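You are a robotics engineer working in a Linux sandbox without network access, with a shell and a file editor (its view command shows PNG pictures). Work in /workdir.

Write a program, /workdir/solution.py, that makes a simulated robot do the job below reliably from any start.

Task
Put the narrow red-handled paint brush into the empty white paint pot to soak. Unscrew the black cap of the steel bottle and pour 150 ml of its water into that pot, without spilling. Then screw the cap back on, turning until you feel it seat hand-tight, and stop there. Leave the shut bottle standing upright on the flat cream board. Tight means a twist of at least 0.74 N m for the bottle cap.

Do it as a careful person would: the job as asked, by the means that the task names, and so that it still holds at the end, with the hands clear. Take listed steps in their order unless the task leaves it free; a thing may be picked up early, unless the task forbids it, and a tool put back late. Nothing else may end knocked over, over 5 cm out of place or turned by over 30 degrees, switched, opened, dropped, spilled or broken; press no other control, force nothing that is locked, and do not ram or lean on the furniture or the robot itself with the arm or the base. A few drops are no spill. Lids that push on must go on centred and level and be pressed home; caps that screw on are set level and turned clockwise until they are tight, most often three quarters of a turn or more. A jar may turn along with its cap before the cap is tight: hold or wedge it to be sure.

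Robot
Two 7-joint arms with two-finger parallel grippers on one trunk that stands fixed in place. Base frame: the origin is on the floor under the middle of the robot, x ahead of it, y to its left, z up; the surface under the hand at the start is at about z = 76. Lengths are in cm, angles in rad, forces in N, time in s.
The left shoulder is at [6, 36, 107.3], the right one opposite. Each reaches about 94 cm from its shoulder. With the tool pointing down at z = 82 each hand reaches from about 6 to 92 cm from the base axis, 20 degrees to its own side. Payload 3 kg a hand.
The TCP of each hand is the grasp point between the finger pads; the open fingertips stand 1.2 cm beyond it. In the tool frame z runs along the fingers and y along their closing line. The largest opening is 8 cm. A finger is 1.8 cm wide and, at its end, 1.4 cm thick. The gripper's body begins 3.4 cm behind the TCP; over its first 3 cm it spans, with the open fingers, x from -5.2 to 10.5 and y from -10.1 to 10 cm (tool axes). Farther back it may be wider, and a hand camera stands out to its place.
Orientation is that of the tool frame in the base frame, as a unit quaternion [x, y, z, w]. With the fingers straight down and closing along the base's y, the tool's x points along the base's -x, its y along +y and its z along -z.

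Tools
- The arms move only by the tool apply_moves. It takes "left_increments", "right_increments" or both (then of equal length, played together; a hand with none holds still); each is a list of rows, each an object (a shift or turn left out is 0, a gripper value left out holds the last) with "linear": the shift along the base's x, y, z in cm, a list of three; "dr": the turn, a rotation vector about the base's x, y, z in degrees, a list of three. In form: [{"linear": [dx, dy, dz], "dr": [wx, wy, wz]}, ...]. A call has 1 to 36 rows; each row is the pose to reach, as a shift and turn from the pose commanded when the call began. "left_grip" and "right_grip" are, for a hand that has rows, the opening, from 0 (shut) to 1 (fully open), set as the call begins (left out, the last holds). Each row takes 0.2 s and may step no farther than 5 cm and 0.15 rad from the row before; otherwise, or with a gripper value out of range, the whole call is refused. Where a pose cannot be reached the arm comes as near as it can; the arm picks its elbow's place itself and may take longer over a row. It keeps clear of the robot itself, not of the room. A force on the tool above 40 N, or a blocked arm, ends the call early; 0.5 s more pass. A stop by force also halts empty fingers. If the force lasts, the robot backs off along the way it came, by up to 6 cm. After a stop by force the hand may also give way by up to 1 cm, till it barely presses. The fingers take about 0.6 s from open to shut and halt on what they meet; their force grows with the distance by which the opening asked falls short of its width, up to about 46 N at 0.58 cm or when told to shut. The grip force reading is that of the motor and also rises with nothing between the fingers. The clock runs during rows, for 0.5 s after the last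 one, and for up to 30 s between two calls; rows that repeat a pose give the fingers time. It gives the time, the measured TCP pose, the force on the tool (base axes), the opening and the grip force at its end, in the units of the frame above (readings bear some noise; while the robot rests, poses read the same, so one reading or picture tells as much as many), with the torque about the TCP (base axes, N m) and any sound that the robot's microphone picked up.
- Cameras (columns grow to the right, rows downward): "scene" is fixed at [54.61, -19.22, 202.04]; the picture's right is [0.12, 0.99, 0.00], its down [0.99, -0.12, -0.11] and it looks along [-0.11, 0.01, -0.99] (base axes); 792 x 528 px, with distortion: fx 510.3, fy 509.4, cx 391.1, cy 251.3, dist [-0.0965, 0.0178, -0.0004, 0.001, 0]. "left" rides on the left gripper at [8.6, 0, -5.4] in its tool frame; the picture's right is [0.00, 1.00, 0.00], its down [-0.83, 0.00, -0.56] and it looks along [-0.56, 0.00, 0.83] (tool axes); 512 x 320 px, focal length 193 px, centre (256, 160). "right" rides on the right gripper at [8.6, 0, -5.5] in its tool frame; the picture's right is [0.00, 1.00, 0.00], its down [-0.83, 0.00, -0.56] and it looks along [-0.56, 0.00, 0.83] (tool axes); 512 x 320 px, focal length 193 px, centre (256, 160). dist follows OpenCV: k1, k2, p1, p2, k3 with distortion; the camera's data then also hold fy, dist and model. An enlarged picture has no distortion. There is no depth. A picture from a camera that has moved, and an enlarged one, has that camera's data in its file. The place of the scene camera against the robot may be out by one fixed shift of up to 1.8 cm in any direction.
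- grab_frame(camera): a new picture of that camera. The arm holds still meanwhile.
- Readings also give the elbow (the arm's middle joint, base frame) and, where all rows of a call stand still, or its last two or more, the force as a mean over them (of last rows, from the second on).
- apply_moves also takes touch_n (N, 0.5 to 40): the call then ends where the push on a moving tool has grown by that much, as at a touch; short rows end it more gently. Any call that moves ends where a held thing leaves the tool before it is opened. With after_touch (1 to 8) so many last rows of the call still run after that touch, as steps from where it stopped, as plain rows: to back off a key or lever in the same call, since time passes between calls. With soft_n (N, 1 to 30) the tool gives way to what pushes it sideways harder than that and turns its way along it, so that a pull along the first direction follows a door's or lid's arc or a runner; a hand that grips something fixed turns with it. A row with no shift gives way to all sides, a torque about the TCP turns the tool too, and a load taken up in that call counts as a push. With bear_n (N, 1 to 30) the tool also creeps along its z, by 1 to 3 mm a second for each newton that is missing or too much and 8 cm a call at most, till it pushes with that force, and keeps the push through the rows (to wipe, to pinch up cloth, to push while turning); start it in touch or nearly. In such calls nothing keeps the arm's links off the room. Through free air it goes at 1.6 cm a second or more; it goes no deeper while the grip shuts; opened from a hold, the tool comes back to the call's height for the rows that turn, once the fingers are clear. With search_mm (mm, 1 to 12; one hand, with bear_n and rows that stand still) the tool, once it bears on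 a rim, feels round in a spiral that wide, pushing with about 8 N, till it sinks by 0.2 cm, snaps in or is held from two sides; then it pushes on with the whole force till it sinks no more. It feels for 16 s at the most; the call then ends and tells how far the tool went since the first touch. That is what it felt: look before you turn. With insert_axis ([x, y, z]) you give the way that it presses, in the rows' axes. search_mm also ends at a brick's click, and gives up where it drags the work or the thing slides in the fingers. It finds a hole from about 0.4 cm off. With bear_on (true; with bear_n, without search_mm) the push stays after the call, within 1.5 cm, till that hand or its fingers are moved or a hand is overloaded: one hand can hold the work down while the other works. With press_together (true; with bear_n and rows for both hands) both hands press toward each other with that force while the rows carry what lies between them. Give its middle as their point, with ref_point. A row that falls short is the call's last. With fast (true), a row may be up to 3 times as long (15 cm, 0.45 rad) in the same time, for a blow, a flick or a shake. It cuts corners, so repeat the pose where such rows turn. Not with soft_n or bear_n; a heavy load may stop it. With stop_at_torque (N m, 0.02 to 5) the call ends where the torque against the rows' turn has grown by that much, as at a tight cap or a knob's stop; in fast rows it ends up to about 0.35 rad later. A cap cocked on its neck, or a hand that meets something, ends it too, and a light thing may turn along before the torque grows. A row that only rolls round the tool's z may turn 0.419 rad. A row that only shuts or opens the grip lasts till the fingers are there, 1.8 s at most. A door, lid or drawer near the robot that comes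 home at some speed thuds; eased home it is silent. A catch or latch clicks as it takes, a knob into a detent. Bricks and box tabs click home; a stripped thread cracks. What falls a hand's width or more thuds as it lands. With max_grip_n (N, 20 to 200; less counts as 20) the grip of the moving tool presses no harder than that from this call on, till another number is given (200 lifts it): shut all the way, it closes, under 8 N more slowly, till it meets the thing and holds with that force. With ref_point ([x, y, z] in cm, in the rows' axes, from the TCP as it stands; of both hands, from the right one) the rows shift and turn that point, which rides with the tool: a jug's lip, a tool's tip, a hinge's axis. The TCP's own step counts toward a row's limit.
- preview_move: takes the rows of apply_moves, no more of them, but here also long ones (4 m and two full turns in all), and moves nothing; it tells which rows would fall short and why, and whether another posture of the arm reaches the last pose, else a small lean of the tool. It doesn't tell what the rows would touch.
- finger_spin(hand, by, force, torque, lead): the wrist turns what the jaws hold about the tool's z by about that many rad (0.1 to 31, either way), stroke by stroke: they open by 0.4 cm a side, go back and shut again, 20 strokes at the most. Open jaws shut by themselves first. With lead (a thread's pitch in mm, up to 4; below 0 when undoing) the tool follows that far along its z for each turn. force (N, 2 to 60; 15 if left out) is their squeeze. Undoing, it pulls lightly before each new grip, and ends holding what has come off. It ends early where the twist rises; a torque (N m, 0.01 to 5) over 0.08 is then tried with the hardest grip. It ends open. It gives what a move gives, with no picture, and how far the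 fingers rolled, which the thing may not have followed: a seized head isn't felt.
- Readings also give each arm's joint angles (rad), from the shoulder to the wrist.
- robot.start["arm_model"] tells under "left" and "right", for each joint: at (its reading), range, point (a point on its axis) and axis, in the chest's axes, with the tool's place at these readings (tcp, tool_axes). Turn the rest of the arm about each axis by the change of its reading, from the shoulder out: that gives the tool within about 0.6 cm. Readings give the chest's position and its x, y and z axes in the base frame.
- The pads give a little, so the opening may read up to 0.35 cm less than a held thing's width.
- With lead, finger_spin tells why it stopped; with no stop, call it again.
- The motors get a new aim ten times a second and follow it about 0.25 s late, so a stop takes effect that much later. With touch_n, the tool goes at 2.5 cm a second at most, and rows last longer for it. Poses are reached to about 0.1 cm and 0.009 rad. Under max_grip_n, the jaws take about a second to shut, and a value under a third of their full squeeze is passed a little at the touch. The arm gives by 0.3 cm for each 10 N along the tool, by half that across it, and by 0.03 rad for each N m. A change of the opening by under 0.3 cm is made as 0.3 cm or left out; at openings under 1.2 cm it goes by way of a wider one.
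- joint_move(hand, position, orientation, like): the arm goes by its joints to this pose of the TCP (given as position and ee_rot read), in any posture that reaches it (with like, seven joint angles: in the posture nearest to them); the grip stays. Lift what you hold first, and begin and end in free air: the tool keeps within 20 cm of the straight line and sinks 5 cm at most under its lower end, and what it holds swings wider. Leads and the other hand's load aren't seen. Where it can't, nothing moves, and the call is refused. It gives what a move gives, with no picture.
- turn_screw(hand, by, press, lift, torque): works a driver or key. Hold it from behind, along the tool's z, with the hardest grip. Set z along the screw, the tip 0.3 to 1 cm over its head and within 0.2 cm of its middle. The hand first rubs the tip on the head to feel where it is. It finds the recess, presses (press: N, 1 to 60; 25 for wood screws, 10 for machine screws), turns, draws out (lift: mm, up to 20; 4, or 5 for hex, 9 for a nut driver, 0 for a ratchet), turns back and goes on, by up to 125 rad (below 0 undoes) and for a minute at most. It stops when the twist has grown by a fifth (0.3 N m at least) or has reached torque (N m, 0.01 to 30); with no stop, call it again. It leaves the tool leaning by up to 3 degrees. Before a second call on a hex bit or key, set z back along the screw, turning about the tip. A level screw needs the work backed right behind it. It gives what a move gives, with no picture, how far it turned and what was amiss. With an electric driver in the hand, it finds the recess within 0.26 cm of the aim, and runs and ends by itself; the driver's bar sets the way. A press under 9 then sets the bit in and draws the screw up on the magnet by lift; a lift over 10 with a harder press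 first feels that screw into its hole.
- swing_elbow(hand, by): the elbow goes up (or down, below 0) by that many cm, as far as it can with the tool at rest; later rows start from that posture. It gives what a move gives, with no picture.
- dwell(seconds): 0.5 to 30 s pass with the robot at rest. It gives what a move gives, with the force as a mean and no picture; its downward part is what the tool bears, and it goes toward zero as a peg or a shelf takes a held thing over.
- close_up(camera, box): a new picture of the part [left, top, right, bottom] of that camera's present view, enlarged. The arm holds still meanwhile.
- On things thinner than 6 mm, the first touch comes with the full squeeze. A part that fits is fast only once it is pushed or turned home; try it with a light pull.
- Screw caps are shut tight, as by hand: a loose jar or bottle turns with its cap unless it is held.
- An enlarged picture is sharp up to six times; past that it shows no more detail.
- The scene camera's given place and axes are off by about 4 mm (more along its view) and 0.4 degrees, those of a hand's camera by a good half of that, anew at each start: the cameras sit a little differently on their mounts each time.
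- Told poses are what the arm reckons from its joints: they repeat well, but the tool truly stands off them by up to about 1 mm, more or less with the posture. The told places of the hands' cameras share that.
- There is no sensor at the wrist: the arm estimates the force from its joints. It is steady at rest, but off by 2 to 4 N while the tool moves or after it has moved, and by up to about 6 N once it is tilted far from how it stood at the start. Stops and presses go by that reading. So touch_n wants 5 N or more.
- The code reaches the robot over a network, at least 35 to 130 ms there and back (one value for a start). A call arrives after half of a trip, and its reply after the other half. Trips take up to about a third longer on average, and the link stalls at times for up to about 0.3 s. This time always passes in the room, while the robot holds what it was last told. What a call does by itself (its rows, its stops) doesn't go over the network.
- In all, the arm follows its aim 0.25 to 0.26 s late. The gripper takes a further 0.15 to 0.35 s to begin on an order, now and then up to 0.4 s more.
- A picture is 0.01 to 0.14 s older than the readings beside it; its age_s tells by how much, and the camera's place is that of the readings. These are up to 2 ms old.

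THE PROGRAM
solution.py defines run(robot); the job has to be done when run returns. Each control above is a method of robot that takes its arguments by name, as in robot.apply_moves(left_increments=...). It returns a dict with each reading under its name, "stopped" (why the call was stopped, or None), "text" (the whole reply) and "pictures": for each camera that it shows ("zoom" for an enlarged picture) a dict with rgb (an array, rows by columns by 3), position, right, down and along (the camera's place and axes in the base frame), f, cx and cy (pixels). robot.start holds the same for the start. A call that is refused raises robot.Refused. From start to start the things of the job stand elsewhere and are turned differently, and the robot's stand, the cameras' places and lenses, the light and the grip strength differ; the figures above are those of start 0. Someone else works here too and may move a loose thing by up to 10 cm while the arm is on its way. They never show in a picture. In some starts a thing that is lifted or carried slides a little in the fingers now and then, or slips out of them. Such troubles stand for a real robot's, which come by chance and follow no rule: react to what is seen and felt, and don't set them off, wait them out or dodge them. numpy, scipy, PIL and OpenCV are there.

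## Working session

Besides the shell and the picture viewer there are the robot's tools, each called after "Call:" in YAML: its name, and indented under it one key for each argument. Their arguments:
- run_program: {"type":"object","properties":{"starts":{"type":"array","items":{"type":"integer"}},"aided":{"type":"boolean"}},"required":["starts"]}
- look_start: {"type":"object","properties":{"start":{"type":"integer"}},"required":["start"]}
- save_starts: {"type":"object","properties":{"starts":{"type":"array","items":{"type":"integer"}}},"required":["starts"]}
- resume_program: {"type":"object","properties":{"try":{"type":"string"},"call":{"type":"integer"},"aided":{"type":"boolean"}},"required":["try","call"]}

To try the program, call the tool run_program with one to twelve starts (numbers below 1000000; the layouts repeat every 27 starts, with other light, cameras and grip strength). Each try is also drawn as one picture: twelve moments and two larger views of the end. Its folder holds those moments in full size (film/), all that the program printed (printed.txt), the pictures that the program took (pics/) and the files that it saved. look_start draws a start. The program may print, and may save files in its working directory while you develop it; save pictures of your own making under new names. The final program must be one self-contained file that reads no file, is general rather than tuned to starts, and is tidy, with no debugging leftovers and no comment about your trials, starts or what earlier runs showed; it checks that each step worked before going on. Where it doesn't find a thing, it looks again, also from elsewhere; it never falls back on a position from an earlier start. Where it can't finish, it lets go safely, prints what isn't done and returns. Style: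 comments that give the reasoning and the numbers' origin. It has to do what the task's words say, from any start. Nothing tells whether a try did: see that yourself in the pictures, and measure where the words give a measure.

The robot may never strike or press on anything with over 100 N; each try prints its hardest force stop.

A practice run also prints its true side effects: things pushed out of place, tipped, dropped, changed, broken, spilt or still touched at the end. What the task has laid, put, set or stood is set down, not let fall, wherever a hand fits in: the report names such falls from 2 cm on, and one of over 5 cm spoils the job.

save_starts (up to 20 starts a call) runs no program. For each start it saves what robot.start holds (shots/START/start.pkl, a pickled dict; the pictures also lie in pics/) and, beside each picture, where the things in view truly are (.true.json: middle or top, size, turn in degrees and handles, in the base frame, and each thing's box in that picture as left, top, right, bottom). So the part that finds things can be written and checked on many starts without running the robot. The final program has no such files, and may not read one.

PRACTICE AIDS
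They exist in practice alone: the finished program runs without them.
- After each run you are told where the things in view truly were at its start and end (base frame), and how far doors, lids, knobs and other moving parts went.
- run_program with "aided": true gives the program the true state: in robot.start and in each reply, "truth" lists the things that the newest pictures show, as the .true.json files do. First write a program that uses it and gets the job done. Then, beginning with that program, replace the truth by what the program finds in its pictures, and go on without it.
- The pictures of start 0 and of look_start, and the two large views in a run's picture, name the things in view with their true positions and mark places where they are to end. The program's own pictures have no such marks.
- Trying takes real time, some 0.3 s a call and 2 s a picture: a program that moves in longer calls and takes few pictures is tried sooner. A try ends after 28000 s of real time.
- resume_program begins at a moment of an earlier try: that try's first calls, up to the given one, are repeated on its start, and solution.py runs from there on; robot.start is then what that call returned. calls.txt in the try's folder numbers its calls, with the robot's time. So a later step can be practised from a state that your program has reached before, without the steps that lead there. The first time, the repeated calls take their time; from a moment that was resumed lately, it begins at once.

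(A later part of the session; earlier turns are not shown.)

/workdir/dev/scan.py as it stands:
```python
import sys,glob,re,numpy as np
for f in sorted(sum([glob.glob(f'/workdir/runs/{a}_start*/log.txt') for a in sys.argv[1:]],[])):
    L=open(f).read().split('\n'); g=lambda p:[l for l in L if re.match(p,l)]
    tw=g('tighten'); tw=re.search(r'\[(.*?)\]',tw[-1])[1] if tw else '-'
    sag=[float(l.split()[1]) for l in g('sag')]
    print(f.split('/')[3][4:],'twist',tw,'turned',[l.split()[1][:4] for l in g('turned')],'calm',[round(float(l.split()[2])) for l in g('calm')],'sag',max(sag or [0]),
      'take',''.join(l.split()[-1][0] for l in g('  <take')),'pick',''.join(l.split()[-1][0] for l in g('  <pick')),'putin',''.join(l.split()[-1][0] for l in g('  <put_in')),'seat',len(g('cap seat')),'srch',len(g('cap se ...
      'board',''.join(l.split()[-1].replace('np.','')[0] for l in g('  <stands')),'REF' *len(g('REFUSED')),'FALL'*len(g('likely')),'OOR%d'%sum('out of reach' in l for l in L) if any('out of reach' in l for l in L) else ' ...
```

Call:
run_program:
  starts: [115,116,117,118,119,120,121,122,123,124,153,128]

```text
start 115: the program ran to its end; ended at 309 s after 239 calls; force stops 0; side effects: none; picture: runs/042_start115/film.png
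truly, at the start (base frame, cm): narrow paint brush middle [28.1, 24.8, 76.7], turned -100.0 degrees; paint pot middle [42.4, 17.9, 82.0], turned -87.0 degrees; steel bottle middle [27.5, -2.6, 87.9], turned -102.0 degrees; sample board middle [41.4, -40.2, 76.6], turned -51.0 degrees; bottle cap middle [27.4, -3.2, 100.5], turned -102.0 degrees; tin lid middle [59.0, 48.0, 88.8], turned -75.0 degrees
truly, at the end (base frame, cm): narrow paint brush middle [44.2, 19.2, 84.6], turned -150.0 degrees; paint pot middle [42.4, 17.9, 82.0], turned -87.0 degrees; steel bottle middle [41.4, -40.1, 89.1], turned -88.0 degrees; sample board middle [41.4, -40.2, 76.6], turned -51.0 degrees; bottle cap middle [41.6, -39.4, 101.8], turned 73.0 degrees
Done, with 147 ml in the pot.

start 116: the program ran to its end; ended at 302 s after 258 calls; force stops 0; side effects: none; picture: runs/042_start116/film.png
truly, at the start (base frame, cm): narrow paint brush middle [29.9, 4.9, 76.7], turned 76.0 degrees; paint pot middle [63.4, 23.0, 82.0], turned -81.0 degrees; steel bottle middle [42.1, 17.8, 87.9], turned -124.0 degrees; sample board middle [38.5, -30.1, 76.6], turned -153.0 degrees; bottle cap middle [41.7, 17.3, 100.5], turned -124.0 degrees; tin lid middle [54.0, 58.0, 88.8], turned -75.0 degrees
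truly, at the end (base frame, cm): narrow paint brush middle [65.4, 23.9, 84.6], turned -149.0 degrees; paint pot middle [63.4, 23.0, 82.0], turned -81.0 degrees; steel bottle middle [38.9, -31.1, 89.1], turned 123.0 degrees; sample board middle [38.5, -30.1, 76.6], turned -153.0 degrees; bottle cap middle [39.2, -31.6, 101.8], turned -58.0 degrees
truly, parts that move: pole grip slides from 0 (shut) to 360 (open) mm: -0 at the start, -0 to -0 on the way, -0 at the end; pole locking collar turns from 0 (shut) to 90 (open) degrees: 0 at the start, 0 to 0 on the way, 0 at the end
Done, with 147 ml in the pot.

start 117: the program ran to its end; ended at 294 s after 240 calls; force stops 0; side effects: none; picture: runs/042_start117/film.png
truly, at the start (base frame, cm): narrow paint brush middle [27.9, -0.6, 76.7], turned -2.0 degrees; paint pot middle [45.5, 27.9, 82.0], turned -75.0 degrees; steel bottle middle [58.9, -11.3, 87.9], turned -11.0 degrees; sample board middle [45.2, -43.7, 76.6], turned -87.0 degrees; bottle cap middle [59.5, -11.4, 100.5], turned -11.0 degrees
truly, at the end (base frame, cm): narrow paint brush middle [46.3, 29.8, 84.6], turned -114.0 degrees; paint pot middle [45.5, 27.8, 82.0], turned -75.0 degrees; steel bottle middle [44.3, -45.0, 89.1], turned 65.0 degrees; sample board middle [45.2, -43.7, 76.6], turned -87.0 degrees; bottle cap middle [44.2, -45.6, 101.8], turned -102.0 degrees
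truly, parts that move: pole grip slides from 0 (shut) to 360 (open) mm: -0 at the start, -0 to -0 on the way, -0 at the end
Done, with 155 ml in the pot.

start 118: the program ran to its end; ended at 302 s after 253 calls; force stops 0; side effects: none; picture: runs/042_start118/film.png
truly, at the start (base frame, cm): narrow paint brush middle [37.1, 29.6, 76.7], turned -33.0 degrees; paint pot middle [67.2, 19.7, 82.0], turned -1.0 degrees; steel bottle middle [41.7, -8.0, 87.9], turned 83.0 degrees; sample board middle [50.8, -34.6, 76.6], turned -81.0 degrees; bottle cap middle [41.8, -7.4, 100.5], turned 83.0 degrees; tin lid middle [54.0, 48.0, 88.8], turned -75.0 degrees; carrier bag middle [82.7, -28.2, 77.1]
truly, at the end (base frame, cm): narrow paint brush middle [69.1, 20.8, 84.6], turned -151.0 degrees; paint pot middle [67.2, 19.7, 82.0], turned -1.0 degrees; steel bottle middle [50.2, -34.3, 89.1], turned 99.0 degrees; sample board middle [50.8, -34.6, 76.6], turned -81.0 degrees; bottle cap middle [50.0, -34.9, 101.8], turned -109.0 degrees
truly, parts that move: pole grip slides from 0 (shut) to 360 (open) mm: -0 at the start, -0 to -0 on the way, -0 at the end; pole locking collar turns from 0 (shut) to 90 (open) degrees: 0 at the start, 0 to 0 on the way, 0 at the end
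Done, with 150 ml in the pot.

start 119: the program ran to its end; ended at 312 s after 254 calls; force stops 0; side effects: none; picture: runs/042_start119/film.png
truly, at the start (base frame, cm): narrow paint brush middle [38.7, 28.5, 76.7], turned -69.0 degrees; paint pot middle [51.0, 5.9, 82.0], turned -1.0 degrees; steel bottle middle [54.1, -10.1, 87.9], turned 69.0 degrees; sample board middle [45.3, -44.6, 76.6], turned 152.0 degrees; bottle cap middle [54.3, -9.5, 100.5], turned 69.0 degrees; wide paint brush middle [73.7, 24.6, 76.7], turned -86.0 degrees
truly, at the end (base frame, cm): narrow paint brush middle [52.2, 7.7, 84.6], turned -120.0 degrees; paint pot middle [51.0, 5.9, 82.0], turned -1.0 degrees; steel bottle middle [46.2, -44.6, 89.1], turned 92.0 degrees; sample board middle [45.3, -44.6, 76.6], turned 152.0 degrees; bottle cap middle [46.3, -45.2, 101.8], turned -84.0 degrees
truly, parts that move: pole grip slides from 0 (shut) to 360 (open) mm: -0 at the start, -0 to -0 on the way, -0 at the end
Done, with 152 ml in the pot.

start 120: the program ran to its end; ended at 302 s after 246 calls; force stops 0; side effects: none; picture: runs/042_start120/film.png
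truly, at the start (base frame, cm): narrow paint brush middle [36.0, 20.9, 76.7], turned 49.0 degrees; paint pot middle [53.4, 31.6, 82.0], turned -94.0 degrees; steel bottle middle [29.3, 1.0, 87.9], turned 55.0 degrees; sample board middle [51.1, -38.6, 76.6], turned -144.0 degrees; tin lid middle [54.0, 48.0, 88.8], turned -75.0 degrees; navy paint tin middle [54.0, 48.0, 82.2], turned -75.0 degrees; lid middle [71.0, 49.0, 84.8], turned -80.0 degrees; wall filler tub middle [71.0, 49.0, 80.5], turned -80.0 degrees; bottle cap middle [29.7, 1.5, 100.5], turned 55.0 degrees
truly, at the end (base frame, cm): narrow paint brush middle [54.5, 33.5, 84.6], turned -121.0 degrees; paint pot middle [53.4, 31.5, 82.0], turned -94.0 degrees; steel bottle middle [51.1, -38.4, 89.1], turned 66.0 degrees; sample board middle [51.1, -38.6, 76.6], turned -144.0 degrees; bottle cap middle [50.8, -39.0, 101.8], turned -118.0 degrees
truly, parts that move: pole locking collar turns from 0 (shut) to 90 (open) degrees: 0 at the start, 0 to 0 on the way, 0 at the end; pole grip slides from 0 (shut) to 360 (open) mm: -0 at the start, -0 to -0 on the way, -0 at the end
Done, with 146 ml in the pot.

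start 121: the program ran to its end; ended at 362 s after 278 calls; force stops 0; side effects: none; picture: runs/042_start121/film.png
truly, at the start (base frame, cm): narrow paint brush middle [28.2, 23.5, 76.7], turned -115.0 degrees; paint pot middle [44.6, 22.1, 82.0], turned 167.0 degrees; steel bottle middle [57.1, 6.0, 87.9], turned 162.0 degrees; sample board middle [43.1, -35.1, 76.6], turned -40.0 degrees; bottle cap middle [56.5, 6.2, 100.5], turned 162.0 degrees; tin lid middle [54.0, 53.0, 88.8], turned -75.0 degrees; lid middle [71.0, 54.0, 84.8], turned -80.0 degrees; navy paint tin middle [54.0, 53.0, 82.2], turned -75.0 degrees
truly, at the end (base frame, cm): narrow paint brush middle [45.7, 23.9, 84.6], turned -124.0 degrees; paint pot middle [44.6, 22.1, 82.0], turned 168.0 degrees; steel bottle middle [43.1, -35.0, 89.1], turned -165.0 degrees; sample board middle [43.1, -35.1, 76.6], turned -40.0 degrees; bottle cap middle [43.7, -34.8, 101.8], turned 23.0 degrees
truly, parts that move: pole grip slides from 0 (shut) to 360 (open) mm: -0 at the start, -0 to -0 on the way, -0 at the end
Done, with 154 ml in the pot.

start 122: the program ran to its end; ended at 297 s after 252 calls; force stops 0; side effects: none; picture: runs/042_start122/film.png
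truly, at the start (base frame, cm): narrow paint brush middle [28.1, -3.2, 76.7], turned -113.0 degrees; paint pot middle [39.6, 27.7, 82.0], turned 105.0 degrees; steel bottle middle [56.1, -6.8, 87.9], turned 63.0 degrees; sample board middle [52.1, -37.3, 76.6], turned -168.0 degrees; bottle cap middle [56.4, -6.2, 100.5], turned 63.0 degrees; tin lid middle [54.0, 48.0, 88.8], turned -75.0 degrees; navy paint tin middle [54.0, 48.0, 82.2], turned -75.0 degrees; wide paint brush middle [70.8, 24.6, 76.7], turned -86.0 degrees
truly, at the end (base frame, cm): narrow paint brush middle [39.5, 29.8, 84.6], turned -89.0 degrees; paint pot middle [39.6, 27.7, 82.0], turned 105.0 degrees; steel bottle middle [51.4, -37.6, 89.1], turned 55.0 degrees; sample board middle [52.1, -37.3, 76.6], turned -168.0 degrees; bottle cap middle [51.1, -38.1, 101.8], turned -122.0 degrees
truly, parts that move: pole grip slides from 0 (shut) to 360 (open) mm: -0 at the start, -0 to -0 on the way, -0 at the end; pole locking collar turns from 0 (shut) to 90 (open) degrees: 0 at the start, 0 to 0 on the way, 0 at the end
Done, with 152 ml in the pot.

start 123: the program ran to its end; ended at 320 s after 256 calls; force stops 0; side effects: none; picture: runs/042_start123/film.png
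truly, at the start (base frame, cm): narrow paint brush middle [42.7, 23.6, 76.7], turned -152.0 degrees; paint pot middle [56.8, 7.0, 82.0], turned 162.0 degrees; steel bottle middle [22.8, -3.6, 87.9], turned 56.0 degrees; sample board middle [45.9, -21.2, 76.6], turned -96.0 degrees; bottle cap middle [23.2, -3.1, 100.5], turned 56.0 degrees; tin lid middle [54.0, 48.0, 88.8], turned -75.0 degrees
truly, at the end (base frame, cm): narrow paint brush middle [58.8, 8.2, 84.6], turned -151.0 degrees; paint pot middle [56.9, 7.0, 82.0], turned 163.0 degrees; steel bottle middle [46.1, -21.7, 89.1], turned 15.0 degrees; sample board middle [45.9, -21.2, 76.6], turned -96.0 degrees; bottle cap middle [45.5, -21.9, 101.8], turned -154.0 degrees
truly, parts that move: pole grip slides from 0 (shut) to 360 (open) mm: -0 at the start, -0 to -0 on the way, -0 at the end
Done, with 149 ml in the pot.

start 124: the program ran to its end; ended at 282 s after 242 calls; force stops 0; side effects: none; picture: runs/042_start124/film.png
truly, at the start (base frame, cm): narrow paint brush middle [35.5, 41.5, 76.7], turned -35.0 degrees; paint pot middle [34.4, 14.5, 82.0], turned -161.0 degrees; steel bottle middle [59.1, -6.0, 87.9], turned -166.0 degrees; sample board middle [59.6, -30.7, 76.6], turned -179.0 degrees; bottle cap middle [58.5, -6.2, 100.5], turned -166.0 degrees; tin lid middle [54.0, 53.0, 88.8], turned -75.0 degrees; lid middle [71.0, 54.0, 84.8], turned -80.0 degrees; navy paint tin middle [54.0, 53.0, 82.2], turned -75.0 degrees; wall filler tub middle [71.0, 54.0, 80.5], turned -80.0 degrees; wide paint brush middle [84.4, 29.6, 76.7], turned -86.0 degrees
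truly, at the end (base frame, cm): narrow paint brush middle [35.7, 16.3, 84.6], turned -122.0 degrees; paint pot middle [34.4, 14.5, 82.0], turned -161.0 degrees; steel bottle middle [60.1, -31.6, 89.1], turned -153.0 degrees; sample board middle [59.6, -30.7, 76.6], turned -179.0 degrees; bottle cap middle [60.7, -31.4, 101.8], turned 12.0 degrees
truly, parts that move: pole grip slides from 0 (shut) to 360 (open) mm: -0 at the start, -0 to -0 on the way, -0 at the end
Done, with 157 ml in the pot.

start 153: the program ran to its end; ended at 333 s after 263 calls; force stops 0; side effects: none; picture: runs/042_start153/film.png
truly, at the start (base frame, cm): narrow paint brush middle [49.2, 27.7, 76.7], turned -105.0 degrees; paint pot middle [50.0, 5.2, 82.0], turned 172.0 degrees; steel bottle middle [64.2, -16.9, 87.9], turned -59.0 degrees; sample board middle [56.4, -46.5, 76.6], turned 127.0 degrees; bottle cap middle [64.5, -17.5, 100.5], turned -59.0 degrees; tin lid middle [79.0, 48.0, 88.8], turned -75.0 degrees
truly, at the end (base frame, cm): narrow paint brush middle [51.9, 6.1, 84.6], turned -151.0 degrees; paint pot middle [50.0, 5.2, 82.0], turned 172.0 degrees; steel bottle middle [56.8, -46.3, 89.1], turned -100.0 degrees; sample board middle [56.4, -46.5, 76.6], turned 127.0 degrees; bottle cap middle [56.8, -45.7, 101.8], turned 86.0 degrees
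Done, with 147 ml in the pot.

start 128: the program ran to its end; ended at 290 s after 238 calls; force stops 0; side effects: none; picture: runs/042_start128/film.png
truly, at the start (base frame, cm): narrow paint brush middle [38.7, 17.5, 76.7], turned -134.0 degrees; paint pot middle [63.3, 9.4, 82.0], turned -80.0 degrees; steel bottle middle [35.8, 0.8, 87.9], turned -121.0 degrees; sample board middle [43.1, -39.9, 76.6], turned -178.0 degrees; bottle cap middle [35.5, 0.3, 100.5], turned -121.0 degrees; tin lid middle [59.0, 48.0, 88.8], turned -75.0 degrees
truly, at the end (base frame, cm): narrow paint brush middle [65.1, 10.6, 84.6], turned -145.0 degrees; paint pot middle [63.3, 9.4, 82.0], turned -80.0 degrees; steel bottle middle [43.2, -40.8, 89.1], turned -113.0 degrees; sample board middle [43.1, -39.9, 76.6], turned -178.0 degrees; bottle cap middle [43.5, -40.3, 101.8], turned 65.0 degrees
truly, parts that move: pole grip slides from 0 (shut) to 360 (open) mm: -0 at the start, -0 to -0 on the way, -0 at the end
Done, with 151 ml in the pot.
```

```bash
cd /workdir && cat dev/final.sh && dev/final.sh && python3 dev/lint.py; wc -l solution.py; python3 dev/scan.py 042 | head -80
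```

```text
#!/bin/bash
cd /workdir; cat src/*.py | grep -v '^\s*LOG(' > solution.py; python3 -c "import ast;ast.parse(open('solution.py').read())"; wc -l solution.py
2450 solution.py
unused top ['run']
unused attr []
2450 solution.py
start115 twist 1.08 1.2  turned ['6.22'] calm [147] sag 1.25 take T pick T putin T seat 1 srch 0 lift T board T REF   
start116 twist 1.21 1.17 turned ['6.51'] calm [147] sag 0.25 take T pick T putin T seat 1 srch 1 lift T board T    
start117 twist 1.02 1.1  turned ['6.18'] calm [155] sag 0.25 take T pick T putin T seat 1 srch 0 lift T board T    
start118 twist 1.21 1.07 turned ['6.20'] calm [142, 150] sag 0.5 take T pick T putin T seat 1 srch 0 lift T board T    
start119 twist 0.95 1.16 turned ['6.21'] calm [143, 152] sag 0.25 take T pick T putin T seat 1 srch 1 lift T board T REF   
start120 twist 1.02 1.13 turned ['6.23'] calm [146] sag 1.0 take T pick T putin T seat 1 srch 0 lift T board T    
start121 twist 1.28 1.21 turned ['6.30'] calm [154] sag 0.25 take T pick TT putin T seat 1 srch 0 lift T board T    
start122 twist 1.18 1.14 turned ['6.40'] calm [152] sag 0.25 take T pick T putin T seat 1 srch 0 lift T board T    
start123 twist 1.28 1.52 turned ['6.28'] calm [137, 149] sag 0.25 take T pick T putin T seat 1 srch 1 lift T board T    
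start124 twist 1.24 1.5  turned ['6.34'] calm [157] sag 0.5 take T pick T putin T seat 1 srch 0 lift T board T REFREF   
start128 twist 1.11 1.32 turned ['6.25'] calm [151] sag 0.25 take T pick T putin T seat 1 srch 1 lift T board T    
start153 twist 1.29 1.06 turned ['6.32'] calm [147] sag 0.5 take TT pick T putin T seat 1 srch 1 lift T board FT    
```

```bash
cd /workdir && sed -n 1,480p solution.py
```

```text
"""Put the red brush into the pot, pour 150 ml from the bottle, shut it and stand it on the board.

One hand holds the bottle from the side and pours by rolling its wrist. The other works the cap
from above and, during the pour, reads the water level in the pot with its camera. Every thing
is found in pictures and looked at again just before it is touched; every motion is first played
through on a model of the arms and the table. Lengths are in cm, angles in rad, forces in N.
"""
import contextlib
import itertools

import cv2
import numpy as np
from scipy import ndimage, optimize
from scipy.spatial.transform import Rotation

UP = np.array([0.0, 0.0, 1.0])
FLAT = np.array([1.0, 1.0, 0.0])
TABLE = 76.0

# Shapes of the things, measured in rectified close-ups. Heights count from a thing's foot.
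BOARD_HALF = np.array([10.0, 14.0])
BOARD_TOP = 1.2
POT_HEIGHT, POT_RIM, POT_FOOT = 12.0, 6.72, 5.65     # outer radii at the rim and at the foot
POT_FLOOR, POT_FLOOR_RADIUS = 0.7, 5.4
BOTTLE_RADIUS, SHOULDER = 3.28, 17.5
NECK_RADIUS, NECK_FOOT, MOUTH, BORE = 2.08, 19.5, 23.8, 1.8
BOTTLE_PROFILE = ([SHOULDER, 18.0, 18.5, 19.0, 19.5, 19.8],                  # heights, radii
                  [BOTTLE_RADIUS, 3.22, 3.09, 2.82, 2.3, NECK_RADIUS])
# The bottle is held from the side near its centre of mass, with the camera on top. The TCP stays
# 0.35 cm short of its axis, which leaves 0.5 cm between the bottle and the palm.
GRIP_HEIGHT, SHORT = 9.0, 0.35
CAP_RADIUS, CAP_FOOT, CAP_BAND, CAP_TOP = 2.5, 22.2, 24.3, 26.7
SPOUT_RADIUS, LUG_REACH = 0.76, 3.7                  # a thin loop stands out of the cap's band
CAP_GRIP = 23.8           # the TCP's height on the cap, which leaves 0.5 cm between spout and palm
BRUSH_HALF, FERRULE = 10.85, 1.8                     # from the brush's middle toward its bristles
BRUSH_LEVEL = 0.75                                   # height of its axis as it lies
HANDLE_WIDTH = ([-10.85, -9.0, -7.0, -2.0, 0.0, 1.8], [0.55, 0.9, 1.0, 0.78, 1.1, 1.25])  # halves
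CLUTTER = 13.5                                       # the tallest other things: paint tins, 13.1

# The planner's grid over the table.
CELL = 1.5
GRID = [np.arange(4, 128, CELL), np.arange(-96, 96, CELL), TABLE + np.arange(0, 60, CELL)]

# A hand's camera in the tool frame: its place and, as columns, its right, down and along.
CAMERA_PLACE = np.array([8.6, 0.0, -5.4])
CAMERA_AXES = np.array([[0.0, -0.827, -0.562], [1.0, 0.0, 0.0], [0.0, -0.562, 0.827]])


class GiveUp(Exception):
    """A step cannot be done."""


# ---------------------------------------------------------------------------------- geometry

def norm(v):
    return np.linalg.norm(v, axis=-1)


def unit(v):
    v = np.asarray(v, float)
    return v / np.maximum(norm(v), 1e-9)[..., None]


def heading(angle):
    angle = np.asarray(angle, float)
    return np.stack([np.cos(angle), np.sin(angle), 0 * angle], -1)


def bearing(v):
    return np.arctan2(v[..., 1], v[..., 0])


def wrap(angle):
    return (angle + np.pi) % (2 * np.pi) - np.pi


def turn(axis, angle):
    return Rotation.from_rotvec(np.asarray(axis, float) * angle).as_matrix()


def turn_between(start, end):
    """The rotation vector, in the base frame, that takes one orientation to another."""
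    return Rotation.from_matrix(end @ np.swapaxes(start, -1, -2)).as_rotvec()


def frame(z, x):
    """The orientation with this z axis and with its x axis as near to the given one as can be."""
    z = unit(z)
    x = unit(x - z * (z @ x))
    return np.column_stack([x, np.cross(z, x), z])


def sideways(angle):
    """Tool level and pointing along a bearing, camera on top."""
    return frame(heading(angle), UP)


def downward(angle):
    """Tool straight down, its camera looking along a bearing."""
    return frame(-UP, -heading(angle))


def on_table(xy, height=0.0):
    return np.array([xy[0], xy[1], TABLE + height])


def circle(count):
    return heading(np.arange(count) * 2 * np.pi / count)


def mesh(*axes):
    return np.stack(np.meshgrid(*axes, indexing="ij"), -1).reshape(-1, len(axes))


def segment_distance(points, a, b):
    along = np.clip((points - a) @ (b - a) / ((b - a) @ (b - a)), 0, 1)
    return norm(points - a - along[..., None] * (b - a))


def cylinder_distance(points, centre, radius, top):
    """Signed distance from an upright cylinder that stands on the table."""
    out, above = norm((points - centre)[..., :2]) - radius, points[..., 2] - top
    inside = np.minimum(np.maximum(out, above), 0)
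    return np.hypot(np.maximum(out, 0), np.maximum(above, 0)) + inside


def between(poses, step, swing):
    """Poses filled in along straight legs, at most step and swing apart; the first is left out."""
    filled = []
    for (p0, r0), (p1, r1) in zip(poses, poses[1:]):
        spin = turn_between(r0, r1)
        count = int(np.ceil(max(norm(p1 - p0) / step, norm(spin) / swing, 1e-6)))
        filled += [(p0 + (p1 - p0) * t, turn(spin, t) @ r0) for t in np.arange(1, count + 1) / count]
    return filled


def camera_pose(eye, target, roll):
    """The tool pose that puts a hand's camera at eye, aimed at target, with the bottom of its
    picture toward the bearing roll."""
    along = unit(target - eye)
    right = unit(np.cross(heading(roll) - 0.3 * UP, along))
    tool = np.column_stack([right, np.cross(along, right), along]) @ CAMERA_AXES.T
    tool = Rotation.from_matrix(tool).as_matrix()
    return eye - tool @ CAMERA_PLACE, tool


# -------------------------------------------------------------------------------- kinematics

def box_shell(low, high, spacing=2.6):
    axes = [np.linspace(a, b, int(np.ceil((b - a) / spacing)) + 1) for a, b in zip(low, high)]
    points = mesh(*axes)
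    return points[(np.isclose(points, low) | np.isclose(points, high)).any(1)]


# The gripper's body and its camera as points in the tool frame, from the robot's description.
GRIPPER = np.vstack([box_shell([-5.2, -10.2, -10.4], [3.4, 10.2, -3.4], 3.5),
                     box_shell([5.5, -2.0, -9.5], [10.6, 2.0, -3.4], 4.0)])


class Arm:
    """Kinematics and bulk of one arm, for many postures at once."""

    def __init__(self, start, name):
        model = start["arm_model"][name]
        chest, axes = np.array(start["chest position"]), np.array(start["chest axes"])
        self.side = 1 if name == "left" else -1
        self.home = np.array(model["at"])
        self.low, self.high = np.array(model["range"]).T
        self.pivots = chest + np.array(model["point"]) @ axes
        self.axes = unit(np.array(model["axis"]) @ axes)
        self.tcp = chest + np.array(model["tcp"]) @ axes
        self.tool = Rotation.from_matrix((np.array(model["tool_axes"]) @ axes).T).as_matrix()
        self.skews = np.array([np.cross(np.eye(3), axis) for axis in self.axes])
        self.shoulder = self.pivots[0]
        self.links, self.centres, self.radii = map(np.array, zip(*self._balls()))

    def _balls(self):
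        """(link, centre, radius) of balls that cover the links as the pictures show them."""
        shoulder, _, upper, elbow, wrist = self.pivots[:5]
        forearm = self.axes[4] * np.sign(self.axes[4] @ (elbow - wrist))
        inward = -self.side * self.axes[5]          # the forearm's thin half runs on this side
        balls = [(1, shoulder + t * (upper - shoulder), 7.0) for t in (0.0, 0.35, 0.7)]
        balls += [(2, elbow + s * self.axes[3], 6.8) for s in (-5, 5)]
        balls += [(4, wrist + s * forearm, 6.0) for s in (22, 29, 36)]
        balls += [(4, wrist + s * forearm + 7.5 * inward, 5.0) for s in (0, 6, 12, 18)]
        balls += [(5, wrist, 5.5)]
        balls += [(6, self.tcp + self.tool @ [0, 0, z], 4.8) for z in (-13, -17, -21, -25)]
        balls += [(6, self.tcp + self.tool @ [4.2, y, -13], 3.3) for y in (-4.2, 4.2)]
        return balls

    def _chain(self, joints):
        angles = (joints - self.home)[:, :, None, None]
        steps = (np.eye(3) + np.sin(angles) * self.skews
                 + (1 - np.cos(angles)) * (self.skews @ self.skews))
        shifts = self.pivots - np.einsum("nkij,kj->nki", steps, self.pivots)
        for k in range(1, 7):
            shifts[:, k] = shifts[:, k - 1] + np.einsum("nij,nj->ni", steps[:, k - 1], shifts[:, k])
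            steps[:, k] = steps[:, k - 1] @ steps[:, k]
        return steps, shifts

    def poses(self, joints):
        turns, shifts = self._chain(joints)
        return turns[:, 6] @ self.tcp + shifts[:, 6], turns[:, 6] @ self.tool

    def balls(self, joints):
        turns, shifts = self._chain(joints)
        return np.einsum("nkij,kj->nki", turns[:, self.links], self.centres) + shifts[:, self.links]

    def solve(self, places, tools, joints, rounds):
        """Least joint motion toward the poses, which is how the arm picks its elbow's place too.
        Gives the joints and what is left of the error, with 30 cm weighing as much as 1 rad."""
        for left in range(rounds, -1, -1):
            turns, shifts = self._chain(joints)
            place = turns[:, 6] @ self.tcp + shifts[:, 6]
            error = np.hstack([(places - place) / 30, turn_between(turns[:, 6] @ self.tool, tools)])
            if not left:
                return joints, norm(error)
            pivots = np.einsum("nkij,kj->nki", turns, self.pivots) + shifts
            axes = np.einsum("nkij,kj->nki", turns, self.axes)
            rates = np.concatenate([np.cross(axes, place[:, None] - pivots) / 30, axes], 2)
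            damped = np.swapaxes(rates, 1, 2) @ rates + 1e-3 * np.eye(6)
            step = (rates @ np.linalg.solve(damped, error[..., None]))[..., 0]
            step *= np.minimum(1, 0.45 / (np.abs(step).max(1, keepdims=True) + 1e-9))
            joints = np.clip(joints + step, self.low, self.high)

    def slack(self, joints):
        """How far the nearest joint is from its stop. The elbow is straight at 0.47 rad, where
        the arm can neither reach on nor feel forces, so that counts as a stop too."""
        stops = np.minimum(joints - self.low, self.high - joints).min(-1)
        return np.minimum(stops, (joints[..., 3] - 0.47) / 2)


# ---------------------------------------------------------------------------------- pictures

def ramp(values, low, high):
    return np.clip((values - low) / (high - low), 0, 1)


def average(values, axis=None, least=0.0):
    """Mean of what is not nan, as if filled up with zeros to that share of all the values."""
    count = np.maximum(np.isfinite(values).sum(axis), least * np.size(values, axis))
    return np.nansum(values, axis) / np.maximum(count, 1e-9)


class View:
    """A picture together with the camera that took it."""

    def __init__(self, picture):
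        self.rgb = np.asarray(picture["rgb"], np.float32)
        self.eye = np.array(picture["position"], float)
        self.axes = unit([picture["right"], picture["down"], picture["along"]])
        self.focal = np.array([picture["f"], picture.get("fy", picture["f"])], float)
        self.centre = np.array([picture["cx"], picture["cy"]], float) - 0.5
        self.lens = picture.get("dist")
        self.size = np.array(self.rgb.shape[1::-1])
        self.hidden = np.zeros(self.rgb.shape[:2], np.uint8)     # pixels that show the robot
        self.doubt = 0.0                                         # how far the camera may be out

    def tones(self, blur):
        """Lightness, greenness and warmth as log ratios, so that a cast or a shadow only adds."""
        red, green, blue = np.moveaxis(np.log(cv2.GaussianBlur(self.rgb, (0, 0), blur) + 4), 2, 0)
        tones = np.dstack([(red + green + blue) / 3, green - (red + blue) / 2, red - blue])
        tones[self.hidden > 0] = np.nan
        return tones

    def cloth_tone(self):
        """The purple cloth is the least green of what covers much of the table, or None."""
        tones = self.sample(self.tones(1.0), mesh(np.arange(45, 95), np.arange(-40, 40), [TABLE]))
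        tones = tones[np.isfinite(tones[:, 0])]
        if len(tones) < 300:
            return None
        return np.median(tones[tones[:, 1] < np.percentile(tones[:, 1], 45)], 0)

    def classify(self, cloth):
        """Grade each pixel against the cloth. Whatever is grey, white or cream is 0.08 to 0.13
        greener than it, in light and in shadow; the red handle is 0.5 to 1 warmer."""
        self.light, self.green, self.warm = cv2.split(self.tones(1.0) - cloth.astype(np.float32))
        neutral = ramp(self.green, 0.02, 0.08)
        self.red = ramp(self.warm, 0.25, 0.5) * ramp(-self.green, -0.02, 0.06)
        self.solid = np.maximum.reduce([neutral, self.red, ramp(-self.warm, 0.3, 0.4)])
        self.pale = neutral * ramp(self.warm, -0.15, -0.05) * ramp(-self.warm, -0.55, -0.4)
        self.dark = ramp(-self.light, 0.3, 0.8)
        return self

    def project(self, points):
        """Column and row of each point; far outside the picture for those behind the camera."""
        local = (np.asarray(points, float) - self.eye) @ self.axes.T
        x, y = np.moveaxis(local[..., :2] / np.maximum(local[..., 2:], 1e-3), -1, 0)
        if self.lens is not None:
            k1, k2, p1, p2, k3 = self.lens
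            r2 = np.minimum(x * x + y * y, 1.5)
            gain = 1 + r2 * (k1 + r2 * (k2 + r2 * k3))
            x, y = (x * gain + 2 * p1 * x * y + p2 * (r2 + 2 * x * x),
                    y * gain + 2 * p2 * x * y + p1 * (r2 + 2 * y * y))
        pixels = np.stack([x, y], -1) * self.focal + self.centre
        return np.where(local[..., 2:] > 0.5, np.clip(pixels, -9e3, 9e3), -9e3)

    def read(self, image, pixels):
        """An image's values between its pixels; nan outside of it."""
        flat = pixels.reshape(-1, 2).astype(np.float32)
        padded = np.resize(flat, (len(flat) // 1024 + 1, 1024, 2))       # remap wants a block
        values = cv2.remap(image, padded, None, cv2.INTER_LINEAR,
                           borderMode=cv2.BORDER_CONSTANT, borderValue=(np.nan,) * 4)
        values = values.reshape(-1, *image.shape[2:])[:len(flat)]
        return values.reshape(pixels.shape[:-1] + image.shape[2:])

    def sample(self, image, points):
        return self.read(image, self.project(points))

    def scale(self, point):
        """Pixels to the cm at a point."""
        return self.focal[0] / max((point - self.eye) @ self.axes[2], 1.0)

    def hide(self, points):
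        """Leave out the pixels of a convex body that is given by points on it."""
        pixels = self.project(points)
        pixels = pixels[pixels[:, 0] > -9e3]
        if len(pixels) >= 3:
            cv2.fillConvexPoly(self.hidden, cv2.convexHull(np.round(pixels).astype(np.int32)), 1)

    def hide_balls(self, centres, radii):
        rays = unit(centres - self.eye)
        across = unit(np.cross(rays, self.axes[1]))
        for centre, radius, a, b in zip(centres, radii, across, np.cross(rays, across)):
            self.hide(centre + radius * circle(12)[:, :2] @ [a, b])

    def outline(self, body, count=90):
        """Points all round the silhouette of a convex body, and the way outward at each."""
        rays = (body - self.eye) @ self.axes.T
        flat = rays[:, :2] / np.maximum(rays[:, 2:], 0.5)
        ring = cv2.convexHull((flat * 1000).astype(np.float32), returnPoints=False)[:, 0]
        ring = np.append(ring, ring[0])
        lengths = np.cumsum([0, *norm(np.diff(unit(rays[ring]), axis=0))])
        at = (np.arange(count) + 0.5) / count * lengths[-1]
        points = np.column_stack([np.interp(at, lengths, c) for c in body[ring].T])
        edges = np.diff(body[ring], axis=0)[np.searchsorted(lengths, at) - 1]
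        outward = unit(np.cross(edges, points - self.eye))
        return points, outward * np.sign(((points - body.mean(0)) * outward).sum(1))[:, None]


# The white side of an open finger, which faces the hand's camera from the plane x = 0.9 of the
# tool frame: straight pieces of its outline as (y, z) to (y, z), with the white on their left.
FINGER_OUTLINE = np.array([[[4.90, 0.79], [4.85, -0.77]], [[5.50, 1.01], [5.00, 1.06]],
                           [[5.43, -0.77], [5.42, 0.78]], [[4.93, -0.81], [6.02, -2.42]],
                           [[6.80, -2.43], [5.75, -0.77]]])


def camera_error(view, place, tool):
    """How far a hand's camera truly is from its told place, in the tool frame.

    The mount differs by some mm from day to day. The open fingers are always in the picture and
    always at the same place, so the shift that lays their outline onto it is that error."""
    along = np.linspace(0.12, 0.88, 9)[:, None, None]
    starts, ends = FINGER_OUTLINE[:, 0], FINGER_OUTLINE[:, 1]
    middle = starts + along * (ends - starts)
    inward = 0.07 * unit(ends - starts)[:, ::-1] * [-1, 1]

    def both_fingers(points):
        points = np.insert(points.reshape(-1, 2), 0, 0.9, axis=1)
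        return place + np.vstack([points, points * [1, -1, 1]]) @ tool.T

    inner, outer = both_fingers(middle + inward), both_fingers(middle - inward)
    grey = np.log(cv2.GaussianBlur(view.rgb.mean(2), (0, 0), 0.8) + 10)

    def contrast(errors):
        moved = (errors @ tool.T)[:, None]
        step = view.sample(grey, inner - moved) - view.sample(grey, outer - moved)
        return np.nan_to_num(np.tanh(step)).mean(1)

    best = np.zeros(3)
    for span, count in ((0.9, 19), (0.1, 11)):
        errors = best + mesh(*[np.linspace(-span, span, count)] * 3)
        scores = contrast(errors)
        best = errors[scores.argmax()]
    return best, scores.max()


# ---------------------------------------------------------------------------- finding things
# A thing is found in two stages. A few probes, tried all over the table, name likely places.
# At each of these its silhouette is then fitted to the pictures: the score is the step in a
# colour class across that outline, 1 for a perfect fit.

def lathe(profile, sides=36):
    """Points on a body of revolution that is given as (radius, height) pairs."""
    return np.vstack([radius * circle(sides) + height * UP for radius, height in profile])


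POT = lathe([(POT_FOOT, 0), (POT_RIM, POT_HEIGHT)])
BOTTLE = lathe([(BOTTLE_RADIUS, 0.2), (BOTTLE_RADIUS, SHOULDER), (NECK_RADIUS, NECK_FOOT)])
BOARD = mesh(*[[-half, half] for half in BOARD_HALF], [0, BOARD_TOP])


def laid(points, poses):
    """A thing's own points for each of its poses (x, y, bearing) on the table."""
    poses = np.asarray(poses, float)[..., None, :]
    return (poses * FLAT + points[:, :1] * heading(poses[..., 2])
            + points[:, 1:2] * heading(poses[..., 2] + np.pi / 2) + (TABLE + points[:, 2:]) * UP)


def probe(view, channel, points, poses):
    return average(view.sample(channel, laid(np.array(points, float), poses)), -1, least=0.5)


def peaks(poses, scores, count, apart=4.0):
    found, scores = [], scores.copy()
    for _ in range(min(count, len(scores))):
        found.append(poses[scores.argmax()])
        scores[norm((poses - found[-1])[:, :2]) < apart] = -9
    return found


def climb(score, start, spans, rounds=4):
    """Grid search that narrows round its best. The score is also told the grid's step."""
    best, spans = np.array(start, float), np.array(spans, float)
    for _ in range(rounds):
        trials = best + mesh(*[np.linspace(-span, span, 7 if span else 1) for span in spans])
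        values = score(trials, spans[0] / 3)
        best, spans = trials[values.argmax()], spans / 2.5
    return best, values.max()


def step_across(view, channel, points, outward, gap):
    """By how much a channel drops across an outline; nan where that is out of sight."""
    gap = max(gap, 3.0 / view.scale(points.reshape(-1, 3).mean(0)))       # 3 px of blur
    return sum(view.sample(channel, points - reach * outward)
               - view.sample(channel, points + reach * outward) for reach in (gap, gap / 2)) / 2


def fit_body(view, channel, body, pose, span, swing=0.0, hidden=None):
    """Pose (x, y, bearing) and score of a convex thing near a pose, from one picture."""
    for spans in ([span, span, swing], [span / 8, span / 8, swing / 8]):
        points, outward = view.outline(laid(body, pose))
        if hidden is not None:
            keep = ~hidden(points)
            points, outward = points[keep], outward[keep]
        if len(points) < 10:
            return pose, 0.0
        own = (points - on_table(pose)) @ turn(UP, pose[2])

        def score(poses, gap):
            return average(step_across(view, channel, laid(own, poses), outward, gap), -1, least=0.6)

        pose, value = climb(score, pose, spans, 3)
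    return pose, value


def fit_pot(view, pose, span, _):
    return fit_body(view, view.pale, POT, pose, span)


def fit_board(view, pose, span, _):
    return fit_body(view, view.pale, BOARD, pose, span, swing=0.2)


def fit_bottle(view, pose, span, edge):
    """The body's outline is left out where the neck rises out of it, and where it has the pale
    floor behind it, past the table's edge. Half of the score goes to the black cap."""
    def no_cloth_behind(points):
        rays = unit(points - view.eye)
        neck = on_table(pose) + np.linspace(NECK_FOOT, CAP_BAND, 5)[:, None] * UP - view.eye
        lands = view.eye[0] + rays[:, 0] * (view.eye[2] - TABLE) / np.maximum(-rays[:, 2], 0.01)
        return (norm(np.cross(rays[:, None], neck)).min(1) < CAP_RADIUS + 0.4) | (lands < edge)

    pose, score = fit_body(view, view.solid, BOTTLE, pose, span, hidden=no_cloth_behind)
    cap = view.sample(view.dark, laid(lathe([(1.6, CAP_FOOT + 1), (0.9, CAP_BAND)], 8), pose))
    return pose, score * (0.5 + 0.5 * np.nan_to_num(cap, nan=0.6).mean())


def brush_outline(end_level):
    """Points and outward ways on the red handle's outline, then on that of the grey head."""
    along = np.linspace(-9.5, 1.2, 10)
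    sides = [([s, side * np.interp(s, *HANDLE_WIDTH), BRUSH_LEVEL], [0, side, 0])
             for s in along for side in (-1, 1)]
    ends = [([-BRUSH_HALF, t / 3, end_level], [-1, 0, 0]) for t in (-0.6, 0, 0.6)]
    ends += [([FERRULE, t, 1.3], [1, 0, 0]) for t in (-0.6, -0.2, 0.2, 0.6)]
    head = [([s, side * 1.28, BRUSH_LEVEL], [0, side, 0]) for s in (3, 5, 7, 9) for side in (-1, 1)]
    return [np.swapaxes(part, 0, 1) for part in (np.array(sides + ends), np.array(head))]


def fit_brush(view, pose, span, _):
```

```bash
cd /workdir && grep -n -i -E "trial|earlier run|start [0-9]|starts|debug|LOG|truth|open\(|pickle|imwrite|practice|tried|runs? show" solution.py; wc -c solution.py
```

```text
260:        """Lightness, greenness and warmth as log ratios, so that a cast or a shadow only adds."""
261:        red, green, blue = np.moveaxis(np.log(cv2.GaussianBlur(self.rgb, (0, 0), blur) + 4), 2, 0)
354:    starts, ends = FINGER_OUTLINE[:, 0], FINGER_OUTLINE[:, 1]
355:    middle = starts + along * (ends - starts)
356:    inward = 0.07 * unit(ends - starts)[:, ::-1] * [-1, 1]
363:    grey = np.log(cv2.GaussianBlur(view.rgb.mean(2), (0, 0), 0.8) + 10)
379:# A thing is found in two stages. A few probes, tried all over the table, name likely places.
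416:        trials = best + mesh(*[np.linspace(-span, span, 7 if span else 1) for span in spans])
417:        values = score(trials, spans[0] / 3)
418:        best, spans = trials[values.argmax()], spans / 2.5
532:    """Red for 12 cm and no wider than 2.5 cm, which tells it from a pencil or a printed logo."""
580:    def ends(trials):
581:        side, askew, out = trials.T              # it only rests with its tip on the far side
586:    def score(trials, _):
587:        tip, end = ends(trials)
597:    trials = mesh(np.arange(0, 2 * np.pi, 0.04), np.linspace(-0.9, 0.9, 7), [1.5, 3.0, 4.5])
598:    scores = score(trials, 0) - 0.05 * np.abs(trials[:, 1])
599:    return np.array(ends(trials))[:, scores.argmax()], scores.max()
669:        grey, blur = np.log(view.rgb.mean(2) + 6), blur * view.focal[0] / 193
677:        def score(trials, _):
678:            turned = skin @ Rotation.from_rotvec(trials[:, 2:] * [0, -1, 0]).as_matrix()
679:            new = sample(turned + np.insert(trials[:, :2], 1, 0, axis=1)[:, None])
689:    colours = np.log(cv2.GaussianBlur(view.rgb, (0, 0), 1.1) + 10)
696:    """Both sides of the outline of trial bottles, each given by points on its axis and by their
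724:    trials = mesh(np.arange(least, 8.6, 0.25), np.arange(-0.3, 1.4, 0.1), [-0.1, 0, 0.1], np.linspace(-0.06, 0.06, 5))
725:    sag, depth, aside, lean = trials.T[..., None]
730:    slopes = np.gradient(np.log(cv2.GaussianBlur(view.rgb, (0, 0), 1.0) + 10), axis=1)
775:        solid = cv2.morphologyEx(solid, cv2.MORPH_CLOSE, np.ones((3, 3)))
778:        solid = cv2.morphologyEx(solid | view.hidden, cv2.MORPH_OPEN, np.ones((5, 5)))
1032:    def follow(self, starts, paths):
1034:        joints = np.array(np.broadcast_to(starts, (len(paths), 7)))
1580:        colours = np.log(view.sample(view.rgb, self.points) + 4)
1617:        self.tried = []                    # hands and bearings with which taking it has failed
1624:        costs = sum(np.abs(wrap(BEARINGS - angle)) < 0.5 for user, angle in self.tried if user is hand)
1766:        self.tried.append((hand, angle))
1780:            self.lifted, self.sag, self.tried = False, 0.0, []
2413:    fails must not keep the rest from being tried."""
122515 solution.py
```

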